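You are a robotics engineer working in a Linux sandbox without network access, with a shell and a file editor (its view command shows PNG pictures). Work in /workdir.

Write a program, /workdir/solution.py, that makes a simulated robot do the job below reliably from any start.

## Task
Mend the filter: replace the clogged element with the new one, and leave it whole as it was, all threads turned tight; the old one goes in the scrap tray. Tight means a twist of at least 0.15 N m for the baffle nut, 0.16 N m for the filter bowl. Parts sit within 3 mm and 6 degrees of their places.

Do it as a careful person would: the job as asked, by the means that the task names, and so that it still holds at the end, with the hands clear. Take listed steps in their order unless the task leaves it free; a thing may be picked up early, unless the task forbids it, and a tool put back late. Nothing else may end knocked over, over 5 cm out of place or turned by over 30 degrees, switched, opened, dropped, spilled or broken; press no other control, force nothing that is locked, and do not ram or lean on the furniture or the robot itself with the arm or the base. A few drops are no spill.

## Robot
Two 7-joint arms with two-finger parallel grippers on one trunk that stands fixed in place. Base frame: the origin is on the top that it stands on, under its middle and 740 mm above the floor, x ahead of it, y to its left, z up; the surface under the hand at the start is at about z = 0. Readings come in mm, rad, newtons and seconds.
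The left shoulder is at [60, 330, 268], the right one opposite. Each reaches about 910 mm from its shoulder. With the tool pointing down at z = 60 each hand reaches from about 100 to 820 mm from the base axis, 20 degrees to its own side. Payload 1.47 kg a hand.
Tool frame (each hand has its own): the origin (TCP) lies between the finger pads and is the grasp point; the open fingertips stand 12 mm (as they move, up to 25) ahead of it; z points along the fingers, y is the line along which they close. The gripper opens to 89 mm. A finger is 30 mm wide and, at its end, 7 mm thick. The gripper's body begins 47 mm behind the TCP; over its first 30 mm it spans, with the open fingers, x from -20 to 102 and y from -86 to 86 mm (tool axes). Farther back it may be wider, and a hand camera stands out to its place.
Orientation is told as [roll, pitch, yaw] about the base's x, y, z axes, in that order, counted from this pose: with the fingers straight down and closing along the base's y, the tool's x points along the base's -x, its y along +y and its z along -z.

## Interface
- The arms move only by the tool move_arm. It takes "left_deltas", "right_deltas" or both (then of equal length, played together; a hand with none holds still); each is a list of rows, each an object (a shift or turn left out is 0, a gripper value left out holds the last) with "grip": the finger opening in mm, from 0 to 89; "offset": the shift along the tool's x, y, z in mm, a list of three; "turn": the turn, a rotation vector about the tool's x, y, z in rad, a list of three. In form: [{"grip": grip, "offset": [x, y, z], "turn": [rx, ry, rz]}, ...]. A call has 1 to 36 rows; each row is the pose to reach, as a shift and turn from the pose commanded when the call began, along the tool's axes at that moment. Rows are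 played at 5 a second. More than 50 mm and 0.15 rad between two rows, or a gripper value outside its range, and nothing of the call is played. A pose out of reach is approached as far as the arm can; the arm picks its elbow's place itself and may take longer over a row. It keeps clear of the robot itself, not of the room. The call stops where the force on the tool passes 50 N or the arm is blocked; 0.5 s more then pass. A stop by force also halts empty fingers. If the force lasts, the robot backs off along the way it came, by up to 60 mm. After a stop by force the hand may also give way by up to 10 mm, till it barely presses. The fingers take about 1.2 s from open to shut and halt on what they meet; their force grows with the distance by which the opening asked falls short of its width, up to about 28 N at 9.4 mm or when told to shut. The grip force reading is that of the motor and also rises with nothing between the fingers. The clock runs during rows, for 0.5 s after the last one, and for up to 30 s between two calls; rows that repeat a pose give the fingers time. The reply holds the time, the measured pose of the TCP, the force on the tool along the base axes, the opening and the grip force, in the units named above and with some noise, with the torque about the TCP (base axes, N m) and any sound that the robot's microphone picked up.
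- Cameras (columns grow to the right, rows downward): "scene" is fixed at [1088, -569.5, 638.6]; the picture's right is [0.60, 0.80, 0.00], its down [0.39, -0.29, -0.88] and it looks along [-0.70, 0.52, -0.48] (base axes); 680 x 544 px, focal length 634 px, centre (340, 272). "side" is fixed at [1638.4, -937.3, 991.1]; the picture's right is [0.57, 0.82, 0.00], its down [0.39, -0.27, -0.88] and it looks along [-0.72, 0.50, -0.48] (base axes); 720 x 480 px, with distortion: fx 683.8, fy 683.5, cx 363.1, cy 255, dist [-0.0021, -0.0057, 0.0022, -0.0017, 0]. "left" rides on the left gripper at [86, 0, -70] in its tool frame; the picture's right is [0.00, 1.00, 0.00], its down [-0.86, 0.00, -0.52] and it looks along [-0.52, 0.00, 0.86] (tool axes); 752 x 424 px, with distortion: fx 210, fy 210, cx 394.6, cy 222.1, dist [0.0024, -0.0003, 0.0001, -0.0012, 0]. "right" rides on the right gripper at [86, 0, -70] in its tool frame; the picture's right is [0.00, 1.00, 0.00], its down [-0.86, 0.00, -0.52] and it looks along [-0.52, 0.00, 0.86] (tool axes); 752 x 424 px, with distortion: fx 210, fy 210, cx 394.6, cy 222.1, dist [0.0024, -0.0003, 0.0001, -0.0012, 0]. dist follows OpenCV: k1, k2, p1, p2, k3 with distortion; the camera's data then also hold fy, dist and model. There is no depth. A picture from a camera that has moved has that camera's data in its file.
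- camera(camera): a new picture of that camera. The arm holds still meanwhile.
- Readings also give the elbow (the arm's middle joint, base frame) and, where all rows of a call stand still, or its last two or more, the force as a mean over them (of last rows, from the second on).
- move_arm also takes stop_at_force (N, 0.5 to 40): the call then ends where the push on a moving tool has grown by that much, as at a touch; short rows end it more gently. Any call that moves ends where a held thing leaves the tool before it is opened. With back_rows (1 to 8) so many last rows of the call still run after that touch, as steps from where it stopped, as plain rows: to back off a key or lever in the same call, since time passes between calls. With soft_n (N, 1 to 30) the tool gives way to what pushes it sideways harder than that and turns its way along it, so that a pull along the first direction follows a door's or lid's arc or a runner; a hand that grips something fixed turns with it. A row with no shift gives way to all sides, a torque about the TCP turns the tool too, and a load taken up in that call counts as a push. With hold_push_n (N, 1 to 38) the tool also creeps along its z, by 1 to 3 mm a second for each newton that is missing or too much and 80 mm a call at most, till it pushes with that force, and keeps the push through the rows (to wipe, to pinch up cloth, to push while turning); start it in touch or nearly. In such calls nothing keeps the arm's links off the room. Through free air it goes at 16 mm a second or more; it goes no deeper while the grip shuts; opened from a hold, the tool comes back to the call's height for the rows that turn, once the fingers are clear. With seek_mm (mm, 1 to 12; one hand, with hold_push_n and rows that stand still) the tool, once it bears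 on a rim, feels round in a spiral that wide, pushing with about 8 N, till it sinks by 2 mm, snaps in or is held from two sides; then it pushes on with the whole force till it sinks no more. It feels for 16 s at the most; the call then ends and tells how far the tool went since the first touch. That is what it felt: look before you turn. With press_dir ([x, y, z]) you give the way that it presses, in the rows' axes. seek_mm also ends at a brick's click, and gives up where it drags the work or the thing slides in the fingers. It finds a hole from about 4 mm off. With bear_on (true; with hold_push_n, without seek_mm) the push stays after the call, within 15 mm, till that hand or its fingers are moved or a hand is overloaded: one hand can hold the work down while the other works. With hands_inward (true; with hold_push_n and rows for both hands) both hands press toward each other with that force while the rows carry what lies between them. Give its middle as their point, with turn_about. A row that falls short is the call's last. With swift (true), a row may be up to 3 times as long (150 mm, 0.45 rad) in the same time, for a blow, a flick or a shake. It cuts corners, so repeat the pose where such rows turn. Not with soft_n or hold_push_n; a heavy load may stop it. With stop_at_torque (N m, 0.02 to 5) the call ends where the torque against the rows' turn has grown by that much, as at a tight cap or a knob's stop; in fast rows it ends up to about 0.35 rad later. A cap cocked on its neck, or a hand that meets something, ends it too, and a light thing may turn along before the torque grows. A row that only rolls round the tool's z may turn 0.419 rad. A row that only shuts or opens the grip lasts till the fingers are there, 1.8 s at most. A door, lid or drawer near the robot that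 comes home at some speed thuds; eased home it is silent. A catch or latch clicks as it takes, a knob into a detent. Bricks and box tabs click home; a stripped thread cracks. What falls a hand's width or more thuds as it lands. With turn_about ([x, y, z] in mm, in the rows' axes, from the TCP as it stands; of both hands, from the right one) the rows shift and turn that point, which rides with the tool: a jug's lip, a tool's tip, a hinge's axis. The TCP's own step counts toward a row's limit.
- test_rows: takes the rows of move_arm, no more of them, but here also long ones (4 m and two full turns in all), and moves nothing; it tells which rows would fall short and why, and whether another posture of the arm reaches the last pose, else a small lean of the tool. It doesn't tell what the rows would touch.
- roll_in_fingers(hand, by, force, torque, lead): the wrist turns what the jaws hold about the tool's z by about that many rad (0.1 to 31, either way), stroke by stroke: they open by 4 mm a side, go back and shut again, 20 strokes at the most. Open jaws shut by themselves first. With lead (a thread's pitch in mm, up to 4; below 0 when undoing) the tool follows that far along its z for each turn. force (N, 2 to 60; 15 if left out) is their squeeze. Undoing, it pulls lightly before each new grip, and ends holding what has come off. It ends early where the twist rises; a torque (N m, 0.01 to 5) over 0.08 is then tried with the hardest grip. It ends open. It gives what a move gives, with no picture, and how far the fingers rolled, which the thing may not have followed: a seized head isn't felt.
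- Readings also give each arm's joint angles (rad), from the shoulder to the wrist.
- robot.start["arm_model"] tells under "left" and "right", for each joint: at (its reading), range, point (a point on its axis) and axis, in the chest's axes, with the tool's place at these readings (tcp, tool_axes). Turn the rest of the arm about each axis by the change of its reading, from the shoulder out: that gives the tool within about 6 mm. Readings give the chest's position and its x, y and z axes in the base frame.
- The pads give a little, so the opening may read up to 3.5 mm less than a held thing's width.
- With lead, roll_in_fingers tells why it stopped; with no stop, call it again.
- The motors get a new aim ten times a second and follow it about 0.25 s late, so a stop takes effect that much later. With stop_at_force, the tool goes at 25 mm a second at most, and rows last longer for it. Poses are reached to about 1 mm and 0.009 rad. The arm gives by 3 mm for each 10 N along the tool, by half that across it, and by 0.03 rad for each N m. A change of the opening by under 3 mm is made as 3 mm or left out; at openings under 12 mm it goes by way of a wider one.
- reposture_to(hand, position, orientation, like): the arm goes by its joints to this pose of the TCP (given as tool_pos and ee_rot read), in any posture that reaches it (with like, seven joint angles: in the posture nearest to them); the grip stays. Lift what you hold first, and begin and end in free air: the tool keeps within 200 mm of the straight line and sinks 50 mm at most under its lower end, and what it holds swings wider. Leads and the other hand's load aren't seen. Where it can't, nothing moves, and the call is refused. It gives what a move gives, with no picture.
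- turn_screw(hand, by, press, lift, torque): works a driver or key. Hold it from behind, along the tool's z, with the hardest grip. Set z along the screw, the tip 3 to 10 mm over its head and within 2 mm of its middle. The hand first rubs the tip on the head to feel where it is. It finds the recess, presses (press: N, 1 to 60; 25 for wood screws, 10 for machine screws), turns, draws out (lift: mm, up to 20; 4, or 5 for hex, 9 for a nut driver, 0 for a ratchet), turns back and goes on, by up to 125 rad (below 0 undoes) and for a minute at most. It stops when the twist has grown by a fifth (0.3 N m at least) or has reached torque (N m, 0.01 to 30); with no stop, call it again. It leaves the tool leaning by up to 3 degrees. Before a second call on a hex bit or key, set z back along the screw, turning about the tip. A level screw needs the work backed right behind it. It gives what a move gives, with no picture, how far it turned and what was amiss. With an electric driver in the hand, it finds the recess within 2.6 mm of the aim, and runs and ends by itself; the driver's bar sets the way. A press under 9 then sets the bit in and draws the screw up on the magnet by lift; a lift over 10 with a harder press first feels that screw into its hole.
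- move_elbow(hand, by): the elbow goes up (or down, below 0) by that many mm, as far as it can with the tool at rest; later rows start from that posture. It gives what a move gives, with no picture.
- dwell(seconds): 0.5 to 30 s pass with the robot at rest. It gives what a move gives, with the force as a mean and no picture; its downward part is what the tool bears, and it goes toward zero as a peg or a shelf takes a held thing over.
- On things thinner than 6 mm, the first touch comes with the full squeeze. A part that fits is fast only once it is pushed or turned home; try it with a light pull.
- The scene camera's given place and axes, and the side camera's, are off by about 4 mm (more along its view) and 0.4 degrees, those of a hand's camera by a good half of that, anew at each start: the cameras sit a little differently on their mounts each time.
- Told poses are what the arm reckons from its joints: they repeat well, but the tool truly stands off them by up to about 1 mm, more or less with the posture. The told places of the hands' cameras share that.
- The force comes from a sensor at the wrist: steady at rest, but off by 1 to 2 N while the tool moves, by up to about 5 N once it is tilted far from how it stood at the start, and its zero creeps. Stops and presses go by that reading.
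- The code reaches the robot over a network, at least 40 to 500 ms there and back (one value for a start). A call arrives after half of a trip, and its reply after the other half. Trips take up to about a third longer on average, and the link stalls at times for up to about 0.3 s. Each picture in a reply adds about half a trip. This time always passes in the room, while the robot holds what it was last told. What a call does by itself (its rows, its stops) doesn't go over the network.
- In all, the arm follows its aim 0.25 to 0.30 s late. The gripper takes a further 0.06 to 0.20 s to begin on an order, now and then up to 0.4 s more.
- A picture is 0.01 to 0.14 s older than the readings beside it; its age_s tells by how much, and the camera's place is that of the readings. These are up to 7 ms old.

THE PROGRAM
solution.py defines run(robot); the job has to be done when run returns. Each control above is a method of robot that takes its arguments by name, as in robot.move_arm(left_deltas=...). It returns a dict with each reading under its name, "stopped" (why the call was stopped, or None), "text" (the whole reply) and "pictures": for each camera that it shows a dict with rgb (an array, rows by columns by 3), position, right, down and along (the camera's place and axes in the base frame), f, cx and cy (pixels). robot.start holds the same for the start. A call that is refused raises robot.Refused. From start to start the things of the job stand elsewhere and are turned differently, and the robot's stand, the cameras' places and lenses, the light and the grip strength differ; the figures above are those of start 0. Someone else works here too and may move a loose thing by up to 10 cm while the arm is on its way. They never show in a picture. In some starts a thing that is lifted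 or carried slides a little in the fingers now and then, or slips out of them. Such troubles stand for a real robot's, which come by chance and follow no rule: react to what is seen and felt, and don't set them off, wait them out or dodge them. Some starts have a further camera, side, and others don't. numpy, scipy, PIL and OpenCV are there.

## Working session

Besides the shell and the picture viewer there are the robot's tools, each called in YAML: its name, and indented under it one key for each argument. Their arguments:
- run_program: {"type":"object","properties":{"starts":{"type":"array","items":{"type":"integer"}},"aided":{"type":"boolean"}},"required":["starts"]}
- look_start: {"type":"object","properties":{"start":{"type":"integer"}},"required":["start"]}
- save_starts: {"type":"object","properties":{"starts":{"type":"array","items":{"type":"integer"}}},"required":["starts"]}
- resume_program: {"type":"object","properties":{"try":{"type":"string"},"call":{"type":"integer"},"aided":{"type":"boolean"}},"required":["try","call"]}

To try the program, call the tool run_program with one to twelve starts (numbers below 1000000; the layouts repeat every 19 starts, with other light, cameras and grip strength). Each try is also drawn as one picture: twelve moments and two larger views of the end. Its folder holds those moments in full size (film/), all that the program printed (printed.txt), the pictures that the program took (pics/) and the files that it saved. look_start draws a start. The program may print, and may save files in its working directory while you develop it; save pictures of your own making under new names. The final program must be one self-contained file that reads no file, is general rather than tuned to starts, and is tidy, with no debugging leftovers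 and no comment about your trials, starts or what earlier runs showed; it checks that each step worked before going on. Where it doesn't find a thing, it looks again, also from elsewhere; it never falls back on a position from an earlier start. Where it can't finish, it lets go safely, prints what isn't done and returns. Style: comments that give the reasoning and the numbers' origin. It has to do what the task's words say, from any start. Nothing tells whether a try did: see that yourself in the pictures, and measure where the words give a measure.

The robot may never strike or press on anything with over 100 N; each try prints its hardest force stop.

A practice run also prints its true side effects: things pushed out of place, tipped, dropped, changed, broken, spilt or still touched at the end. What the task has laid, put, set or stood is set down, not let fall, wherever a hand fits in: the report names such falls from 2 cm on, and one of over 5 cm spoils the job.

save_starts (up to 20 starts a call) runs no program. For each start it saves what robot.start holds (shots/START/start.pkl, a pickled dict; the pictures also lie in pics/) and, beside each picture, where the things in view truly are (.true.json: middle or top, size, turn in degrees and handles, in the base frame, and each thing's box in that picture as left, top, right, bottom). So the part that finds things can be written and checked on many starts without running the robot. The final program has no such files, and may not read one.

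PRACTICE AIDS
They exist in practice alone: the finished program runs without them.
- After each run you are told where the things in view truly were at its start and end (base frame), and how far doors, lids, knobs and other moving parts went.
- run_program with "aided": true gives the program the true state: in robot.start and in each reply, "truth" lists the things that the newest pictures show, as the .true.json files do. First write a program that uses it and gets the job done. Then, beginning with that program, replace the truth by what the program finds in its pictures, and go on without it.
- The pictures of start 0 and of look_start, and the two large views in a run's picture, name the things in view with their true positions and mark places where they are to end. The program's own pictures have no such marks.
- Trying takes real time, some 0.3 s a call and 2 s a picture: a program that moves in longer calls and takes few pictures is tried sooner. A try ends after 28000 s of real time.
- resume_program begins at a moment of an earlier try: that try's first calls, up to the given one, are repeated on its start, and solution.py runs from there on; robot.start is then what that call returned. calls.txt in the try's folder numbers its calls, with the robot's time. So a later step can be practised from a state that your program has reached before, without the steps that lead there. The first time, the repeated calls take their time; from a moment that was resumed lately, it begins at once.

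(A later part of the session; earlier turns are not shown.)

run_program:
  starts: [76,77,78,79,80,81,82,83,88,89,93,94]
  aided: true

```text
start 76: the program ran to its end; ended at 1510 s after 608 calls; force stops 1, the hardest at 50 N; side effects: none; picture: runs/027_start76/film.png
truly, at the start (base frame, mm): new element middle [647.0, -43.0, 17.0], turned 54.0 degrees; baffle nut middle [500.0, -57.0, 103.0], turned 0.0 degrees; filter bowl middle [500.0, -57.0, 101.0], turned 0.0 degrees; bowl guard middle [500.0, -57.0, 82.0], turned 0.0 degrees; clogged element middle [500.0, -57.0, 79.0], turned 0.0 degrees; filter scrap top [199.0, -135.0, 4.0], turned 12.0 degrees; scrap tray middle [199.0, -135.0, 15.0], turned 12.0 degrees; leaflet middle [623.0, 190.0, 133.0], turned -4.0 degrees
truly, at the end (base frame, mm): new element middle [500.0, -57.0, 79.0], turned 61.0 degrees; baffle nut middle [500.0, -57.0, 103.0], turned 83.0 degrees; filter bowl middle [500.0, -57.0, 101.0], turned 5.0 degrees; bowl guard middle [499.0, -57.0, 82.0], turned 77.0 degrees; clogged element middle [201.0, -138.0, 21.0], turned 55.0 degrees; filter scrap top [199.0, -135.0, 4.0], turned 12.0 degrees
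DROPPED filter bowl from [ 700. -197.  195.] to ([702.0, -196.0, 51.0], 0)
Setback: the filter bowl slipped out of the fingers.
Setback: the baffle nut has moved.
Setback: the baffle nut slipped out of the fingers.
DROPPED bowl guard from [ 511. -149.  220.] to ([498.0, -137.0, 32.0], 180)
Setback: the bowl guard slipped out of the fingers.
Setback: the bowl guard didn't snap home.
Setback: the bowl guard didn't snap home.
Setback: the bowl guard didn't snap home.
Setback: the bowl guard didn't snap home.
Setback: the bowl guard didn't snap home.
Setback: the bowl guard didn't snap home.
Setback: the bowl guard didn't snap home.
Not done: snap on the bowl guard.

start 77: the program ran to its end; ended at 1593 s after 587 calls; force stops 0; side effects: none; picture: runs/027_start77/film.png
truly, at the start (base frame, mm): new element middle [429.0, -139.0, 17.0], turned 120.0 degrees; baffle nut middle [207.0, -76.0, 103.0], turned -45.0 degrees; filter bowl middle [207.0, -76.0, 101.0], turned -45.0 degrees; bowl guard middle [207.0, -76.0, 82.0], turned -45.0 degrees; clogged element middle [207.0, -76.0, 79.0], turned -45.0 degrees; filter scrap top [85.0, 149.0, 4.0], turned -34.0 degrees; leaflet middle [490.0, 75.0, 133.0], turned -60.0 degrees
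truly, at the end (base frame, mm): new element middle [207.0, -76.0, 79.0], turned 142.0 degrees; baffle nut middle [207.0, -76.0, 103.0], turned 110.0 degrees; filter bowl middle [207.0, -76.0, 101.0], turned 135.0 degrees; bowl guard middle [207.0, -75.0, 82.0], turned -164.0 degrees; clogged element middle [87.0, 150.0, 21.0], turned -37.0 degrees; filter scrap top [85.0, 149.0, 4.0], turned -34.0 degrees
DROPPED new element from [ 373. -106.  158.] to ([386.0, -114.0, 17.0], 0)
Setback: the new element slipped out of the fingers.
DROPPED bowl guard from [ 276. -125.  240.] to ([284.0, -429.0, 27.0], 90)
Setback: the bowl guard slipped out of the fingers.
Setback: the bowl guard didn't snap home.
Setback: the bowl guard didn't snap home.
Setback: the bowl guard didn't snap home.
Setback: the bowl guard didn't snap home.
Setback: the bowl guard didn't snap home.
Setback: the bowl guard didn't snap home.
Setback: the bowl guard didn't snap home.
Not done: snap on the bowl guard.

start 78: the program ran to its end; ended at 745 s after 182 calls; force stops 0; side effects: none; picture: runs/027_start78/film.png
truly, at the start (base frame, mm): new element middle [496.0, 158.0, 17.0], turned -33.0 degrees; baffle nut middle [600.0, 57.0, 103.0], turned 180.0 degrees; filter bowl middle [600.0, 57.0, 101.0], turned 180.0 degrees; bowl guard middle [600.0, 57.0, 82.0], turned 180.0 degrees; clogged element middle [600.0, 57.0, 79.0], turned 180.0 degrees; filter scrap top [767.0, 48.0, 4.0], turned -174.0 degrees
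truly, at the end (base frame, mm): new element middle [325.0, 117.0, 13.0], turned 57.0 degrees; baffle nut middle [480.0, 318.0, 7.0], turned 34.0 degrees; filter bowl middle [381.0, 37.0, 51.0], turned -15.0 degrees; bowl guard middle [641.0, 257.0, 32.0], turned -161.0 degrees; clogged element middle [750.0, 47.0, 21.0], turned -175.0 degrees; filter scrap top [767.0, 48.0, 4.0], turned -174.0 degrees
Setback: the filter bowl doesn't come off its thread.
DROPPED new element from [578.  83. 173.] to ([325.0, 117.0, 13.0], 90)
Setback: the new element slipped out of the fingers.
Setback: the new element isn't on the filter.
Setback: the new element is out of reach.
Setback: the new element is out of reach.
Setback: the new element is out of reach.
Setback: the right arm was held up on its way: stopped in row 33 (right hand): the arm was blocked (forearm on something outside); the commanded pose is now the measured one.
Setback: the new element is out of reach.
Setback: the new element is out of reach.
Not done: fit the new element; screw on the baffle nut; screw on the filter bowl; snap on the bowl guard.

start 79: the program ran to its end; ended at 1673 s after 648 calls; force stops 0; side effects: none; picture: runs/027_start79/film.png
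truly, at the start (base frame, mm): new element middle [369.0, -247.0, 17.0], turned -152.0 degrees; baffle nut middle [172.0, -182.0, 103.0], turned -45.0 degrees; filter bowl middle [172.0, -182.0, 101.0], turned -45.0 degrees; bowl guard middle [172.0, -182.0, 82.0], turned -45.0 degrees; clogged element middle [172.0, -182.0, 79.0], turned -45.0 degrees; filter scrap top [108.0, 106.0, 4.0], turned -74.0 degrees; leaflet middle [474.0, 41.0, 133.0], turned -48.0 degrees
truly, at the end (base frame, mm): new element middle [172.0, -182.0, 79.0], turned -44.0 degrees; baffle nut middle [172.0, -182.0, 103.0], turned 87.0 degrees; filter bowl middle [172.0, -182.0, 101.0], turned -65.0 degrees; bowl guard middle [171.0, -183.0, 82.0], turned -82.0 degrees; clogged element middle [108.0, 108.0, 21.0], turned -68.0 degrees; filter scrap top [108.0, 106.0, 4.0], turned -74.0 degrees
DROPPED bowl guard from [ 220. -123.  245.] to ([323.0, -283.0, 27.0], 90)
Setback: the bowl guard slipped out of the fingers.
DROPPED new element from [ 302. -200.  159.] to ([336.0, -212.0, 17.0], 0)
Setback: the new element slipped out of the fingers.
Setback: the bowl guard didn't snap home.
Setback: the bowl guard didn't snap home.
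Setback: the bowl guard didn't snap home.
Setback: the bowl guard didn't snap home.
Setback: the bowl guard didn't snap home.
Setback: the bowl guard didn't snap home.
Setback: the bowl guard didn't snap home.
Setback: the bowl guard didn't snap home.
Not done: snap on the bowl guard.

start 80: the program ran to its end; ended at 1023 s after 271 calls; force stops 0; side effects: none; picture: runs/027_start80/film.png
truly, at the start (base frame, mm): new element middle [424.0, -161.0, 17.0], turned 67.0 degrees; baffle nut middle [313.0, -182.0, 103.0], turned -45.0 degrees; filter bowl middle [313.0, -182.0, 101.0], turned -45.0 degrees; bowl guard middle [313.0, -182.0, 82.0], turned -45.0 degrees; clogged element middle [313.0, -182.0, 79.0], turned -45.0 degrees; filter scrap top [154.0, 95.0, 4.0], turned -23.0 degrees; leaflet middle [524.0, 116.0, 133.0], turned -65.0 degrees
truly, at the end (base frame, mm): new element middle [313.0, -182.0, 79.0], turned 71.0 degrees; baffle nut middle [313.0, -182.0, 103.0], turned 116.0 degrees; filter bowl middle [313.0, -182.0, 101.0], turned -45.0 degrees; bowl guard middle [313.0, -182.0, 82.0], turned -80.0 degrees; clogged element middle [155.0, 95.0, 21.0], turned 0.0 degrees; filter scrap top [154.0, 95.0, 4.0], turned -23.0 degrees
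DROPPED clogged element from [270. -25. 159.] to ([282.0, -46.0, 17.0], 0)
Setback: the clogged element slipped out of the fingers.
DROPPED bowl guard from [ 401. -254.  214.] to ([444.0, -284.0, 27.0], 90)
Setback: the bowl guard slipped out of the fingers.
Setback: the bowl guard slipped out of the fingers.
The filter is mended.

start 81: the program ran to its end; ended at 1000 s after 264 calls; force stops 1, the hardest at 50 N; side effects: none; picture: runs/027_start81/film.png
truly, at the start (base frame, mm): new element middle [488.0, -53.0, 17.0], turned -142.0 degrees; baffle nut middle [600.0, 57.0, 103.0], turned -180.0 degrees; filter bowl middle [600.0, 57.0, 101.0], turned 180.0 degrees; bowl guard middle [600.0, 57.0, 82.0], turned 180.0 degrees; clogged element middle [600.0, 57.0, 79.0], turned -180.0 degrees; filter scrap top [832.0, 154.0, 4.0], turned 147.0 degrees
truly, at the end (base frame, mm): new element middle [599.0, 57.0, 79.0], turned -120.0 degrees; baffle nut middle [600.0, 57.0, 103.0], turned -13.0 degrees; filter bowl middle [600.0, 57.0, 101.0], turned -92.0 degrees; bowl guard middle [600.0, 57.0, 82.0], turned 179.0 degrees; clogged element middle [819.0, 162.0, 21.0], turned -165.0 degrees; filter scrap top [832.0, 154.0, 4.0], turned 147.0 degrees
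Setback: the new element has moved.
Setback: the new element isn't where it was.
DROPPED new element from [451. -42. 158.] to ([423.0, -49.0, 17.0], 0)
Setback: the new element slipped out of the fingers.
DROPPED filter bowl from [495.  56. 204.] to ([450.0, 28.0, 24.0], 90)
Setback: the filter bowl slipped out of the fingers.
The filter is mended.

start 82: the program ran to its end; ended at 1506 s after 471 calls; force stops 0; side effects: none; picture: runs/027_start82/film.png
truly, at the start (base frame, mm): new element middle [128.0, -91.0, 17.0], turned 119.0 degrees; baffle nut middle [193.0, -150.0, 103.0], turned -90.0 degrees; filter bowl middle [193.0, -150.0, 101.0], turned -90.0 degrees; bowl guard middle [193.0, -150.0, 82.0], turned -90.0 degrees; filter scrap top [192.0, 142.0, 4.0], turned -113.0 degrees; leaflet middle [590.0, -84.0, 133.0], turned -80.0 degrees
truly, at the end (base frame, mm): new element middle [193.0, -149.0, 79.0], turned -170.0 degrees; baffle nut middle [193.0, -150.0, 103.0], turned -64.0 degrees; filter bowl middle [193.0, -150.0, 101.0], turned -96.0 degrees; bowl guard middle [193.0, -150.0, 82.0], turned 78.0 degrees; clogged element middle [199.0, 161.0, 21.0], turned -70.0 degrees; filter scrap top [192.0, 142.0, 4.0], turned -113.0 degrees
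DROPPED bowl guard from [ 269. -137.  243.] to ([446.0, -310.0, 27.0], 90)
Setback: the bowl guard slipped out of the fingers.
Setback: the bowl guard is out of reach.
Setback: the bowl guard is out of reach.
Setback: the bowl guard is out of reach.
DROPPED baffle nut from [301.  -9. 150.] to []
Setback: the baffle nut slipped out of the fingers.
Setback: the baffle nut has moved.
Setback: the bowl guard didn't snap home.
Setback: the bowl guard didn't go on.
Setback: the bowl guard didn't snap home.
Setback: the bowl guard didn't snap home.
Setback: the bowl guard slipped out of the fingers.
The filter is mended.

start 83: the program ran to its end; ended at 599 s after 238 calls; force stops 0; side effects: filter old was dropped, not set down; picture: runs/027_start83/film.png
truly, at the start (base frame, mm): new element middle [514.0, -351.0, 17.0], turned 170.0 degrees; baffle nut middle [278.0, -146.0, 103.0], turned -45.0 degrees; filter bowl middle [278.0, -146.0, 101.0], turned -45.0 degrees; bowl guard middle [278.0, -146.0, 82.0], turned -45.0 degrees; clogged element middle [278.0, -146.0, 79.0], turned -45.0 degrees; filter scrap top [180.0, 86.0, 4.0], turned -81.0 degrees; leaflet middle [510.0, 89.0, 133.0], turned -51.0 degrees; scrap tray middle [180.0, 86.0, 15.0], turned -81.0 degrees
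truly, at the end (base frame, mm): new element middle [514.0, -351.0, 17.0], turned 170.0 degrees; baffle nut middle [457.0, -206.0, 7.0], turned 120.0 degrees; filter bowl middle [361.0, -42.0, 51.0], turned 139.0 degrees; bowl guard middle [378.0, -307.0, 32.0], turned -81.0 degrees; clogged element middle [291.0, -61.0, 13.0], turned 80.0 degrees; filter scrap top [180.0, 86.0, 4.0], turned -81.0 degrees
DROPPED clogged element from [ 276. -107.  170.] to ([291.0, -61.0, 13.0], 90)
Setback: the clogged element slipped out of the fingers.
Setback: the clogged element is out of reach.
Setback: the clogged element isn't where it was.
Setback: the clogged element isn't where it was.
Setback: the clogged element isn't where it was.
Setback: the clogged element is out of reach.
Setback: the clogged element is out of reach.
Setback: the clogged element is out of reach.
Not done: scrap the clogged element; fit the new element; screw on the baffle nut; screw on the filter bowl; snap on the bowl guard.

start 88: the program ran to its end; ended at 1537 s after 598 calls; force stops 0; side effects: none; picture: runs/027_start88/film.png
truly, at the start (base frame, mm): new element middle [623.0, -99.0, 17.0], turned -146.0 degrees; baffle nut middle [500.0, -57.0, 103.0], turned 0.0 degrees; filter bowl middle [500.0, -57.0, 101.0], turned 0.0 degrees; bowl guard middle [500.0, -57.0, 82.0], turned 0.0 degrees; clogged element middle [500.0, -57.0, 79.0], turned 0.0 degrees; filter scrap top [206.0, -23.0, 4.0], turned -13.0 degrees; leaflet middle [582.0, 218.0, 133.0], turned 8.0 degrees; scrap tray middle [206.0, -23.0, 15.0], turned -13.0 degrees
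truly, at the end (base frame, mm): new element middle [500.0, -57.0, 79.0], turned -137.0 degrees; baffle nut middle [500.0, -57.0, 103.0], turned -132.0 degrees; filter bowl middle [500.0, -57.0, 101.0], turned 3.0 degrees; bowl guard middle [500.0, -58.0, 82.0], turned 55.0 degrees; clogged element middle [208.0, -21.0, 21.0], turned 32.0 degrees; filter scrap top [206.0, -23.0, 4.0], turned -13.0 degrees
DROPPED baffle nut from [ 442. -141.  154.] to ([441.0, -118.0, 12.0], 19)
Setback: the baffle nut slipped out of the fingers.
Setback: the fingers didn't get down round the baffle nut.
Setback: the fingers missed the baffle nut.
DROPPED bowl guard from [ 511. -177.  212.] to ([586.0, -110.0, 27.0], 90)
Setback: the bowl guard slipped out of the fingers.
Setback: the bowl guard is out of reach.
Setback: the bowl guard didn't snap home.
Setback: the bowl guard didn't snap home.
Setback: the bowl guard didn't snap home.
Setback: the bowl guard didn't snap home.
Setback: the bowl guard didn't snap home.
Setback: the bowl guard didn't snap home.
Not done: snap on the bowl guard.

start 89: the program ran to its end; ended at 726 s after 213 calls; force stops 0; side effects: none; picture: runs/027_start89/film.png
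truly, at the start (base frame, mm): new element middle [457.0, -343.0, 17.0], turned 13.0 degrees; baffle nut middle [207.0, -217.0, 103.0], turned -45.0 degrees; filter bowl middle [207.0, -217.0, 101.0], turned -45.0 degrees; bowl guard middle [207.0, -217.0, 82.0], turned -45.0 degrees; clogged element middle [207.0, -217.0, 79.0], turned -45.0 degrees; filter scrap top [104.0, 102.0, 4.0], turned -67.0 degrees; leaflet middle [511.0, -69.0, 133.0], turned -32.0 degrees
truly, at the end (base frame, mm): new element middle [403.0, -543.0, 13.0], turned 121.0 degrees; baffle nut middle [188.0, -39.0, 7.0], turned -127.0 degrees; filter bowl middle [367.0, -277.0, 51.0], turned -46.0 degrees; bowl guard middle [327.0, -478.0, 32.0], turned -114.0 degrees; clogged element middle [105.0, 101.0, 21.0], turned -33.0 degrees; filter scrap top [104.0, 102.0, 4.0], turned -67.0 degrees
DROPPED baffle nut from [ 214. -116.  151.] to ([227.0, -122.0, 7.0], 0)
Setback: the baffle nut slipped out of the fingers.
DROPPED new element from [ 417. -296.  167.] to ([403.0, -543.0, 13.0], 90)
Setback: the new element slipped out of the fingers.
Setback: the left arm was held up on its way: stopped in row 25 (left hand): the arm was blocked; the commanded pose is now the measured one.
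Setback: the left arm was held up on its way: stopped in row 15 (left hand): the arm was blocked; the commanded pose is now the measured one.
Setback: the left arm was held up on its way: stopped in row 15 (left hand): the arm was blocked; the commanded pose is now the measured one.
Setback: the left arm was held up on its way: stopped in row 25 (left hand): the arm was blocked; the commanded pose is now the measured one.
Setback: the left arm was held up on its way: stopped in row 15 (left hand): the arm was blocked; the commanded pose is now the measured one.
Setback: the left arm was held up on its way: stopped in row 15 (left hand): the arm was blocked (hand on something outside); the commanded pose is now the measured one.
Setback: the left arm was held up on its way: stopped in row 15 (left hand): the arm was blocked; the commanded pose is now the measured one.
Not done: fit the new element; screw on the baffle nut; screw on the filter bowl; snap on the bowl guard.

start 93: the program ran to its end; ended at 512 s after 216 calls; force stops 0; side effects: none; picture: runs/027_start93/film.png
truly, at the start (base frame, mm): new element middle [215.0, -222.0, 17.0], turned 127.0 degrees; baffle nut middle [193.0, 50.0, 103.0], turned -90.0 degrees; filter bowl middle [193.0, 50.0, 101.0], turned -90.0 degrees; bowl guard middle [193.0, 50.0, 82.0], turned -90.0 degrees; clogged element middle [193.0, 50.0, 79.0], turned -90.0 degrees; filter scrap top [217.0, 221.0, 4.0], turned -113.0 degrees; leaflet middle [508.0, -39.0, 133.0], turned -89.0 degrees; scrap tray middle [217.0, 221.0, 15.0], turned -113.0 degrees
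truly, at the end (base frame, mm): new element middle [215.0, -222.0, 17.0], turned 127.0 degrees; baffle nut middle [193.0, 50.0, 103.0], turned -90.0 degrees; filter bowl middle [193.0, 50.0, 101.0], turned -90.0 degrees; bowl guard middle [46.0, -233.0, 27.0], turned -75.0 degrees; clogged element middle [193.0, 50.0, 79.0], turned -90.0 degrees; filter scrap top [217.0, 221.0, 4.0], turned -113.0 degrees
DROPPED bowl guard from [194. -96. 193.] to ([46.0, -233.0, 27.0], 90)
Setback: the bowl guard slipped out of the fingers.
Setback: the bowl guard is out of reach.
Setback: the bowl guard is out of reach.
Setback: the bowl guard is out of reach.
Setback: the bowl guard is out of reach.
Setback: the bowl guard is out of reach.
Setback: the bowl guard is out of reach.
Setback: the bowl guard is out of reach.
Not done: take off the bowl guard; unscrew the filter bowl; unscrew the baffle nut; scrap the clogged element; fit the new element; screw on the baffle nut; screw on the filter bowl; snap on the bowl guard.

start 94: the program ran to its end; ended at 690 s after 229 calls; force stops 0; side effects: none; picture: runs/027_start94/film.png
truly, at the start (base frame, mm): new element middle [194.0, -278.0, 17.0], turned -4.0 degrees; baffle nut middle [193.0, -50.0, 103.0], turned -90.0 degrees; filter bowl middle [193.0, -50.0, 101.0], turned -90.0 degrees; bowl guard middle [193.0, -50.0, 82.0], turned -90.0 degrees; clogged element middle [193.0, -50.0, 79.0], turned -90.0 degrees; filter scrap top [284.0, 227.0, 4.0], turned -55.0 degrees; leaflet middle [501.0, -48.0, 133.0], turned -93.0 degrees
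truly, at the end (base frame, mm): 
DROPPED bowl guard from [193.   2. 253.] to ([169.0, 286.0, 27.0], 90)
Setback: the bowl guard slipped out of the fingers.
DROPPED new element from [ 246. -238.  154.] to []
Setback: the new element slipped out of the fingers.
Setback: the new element is out of reach.
Setback: the new element is out of reach.
Setback: the new element is out of reach.
Setback: the new element is out of reach.
Setback: the new element is out of reach.
Setback: the new element is out of reach.
Setback: the new element is out of reach.
Not done: fit the new element; screw on the baffle nut; screw on the filter bowl; snap on the bowl guard.
```

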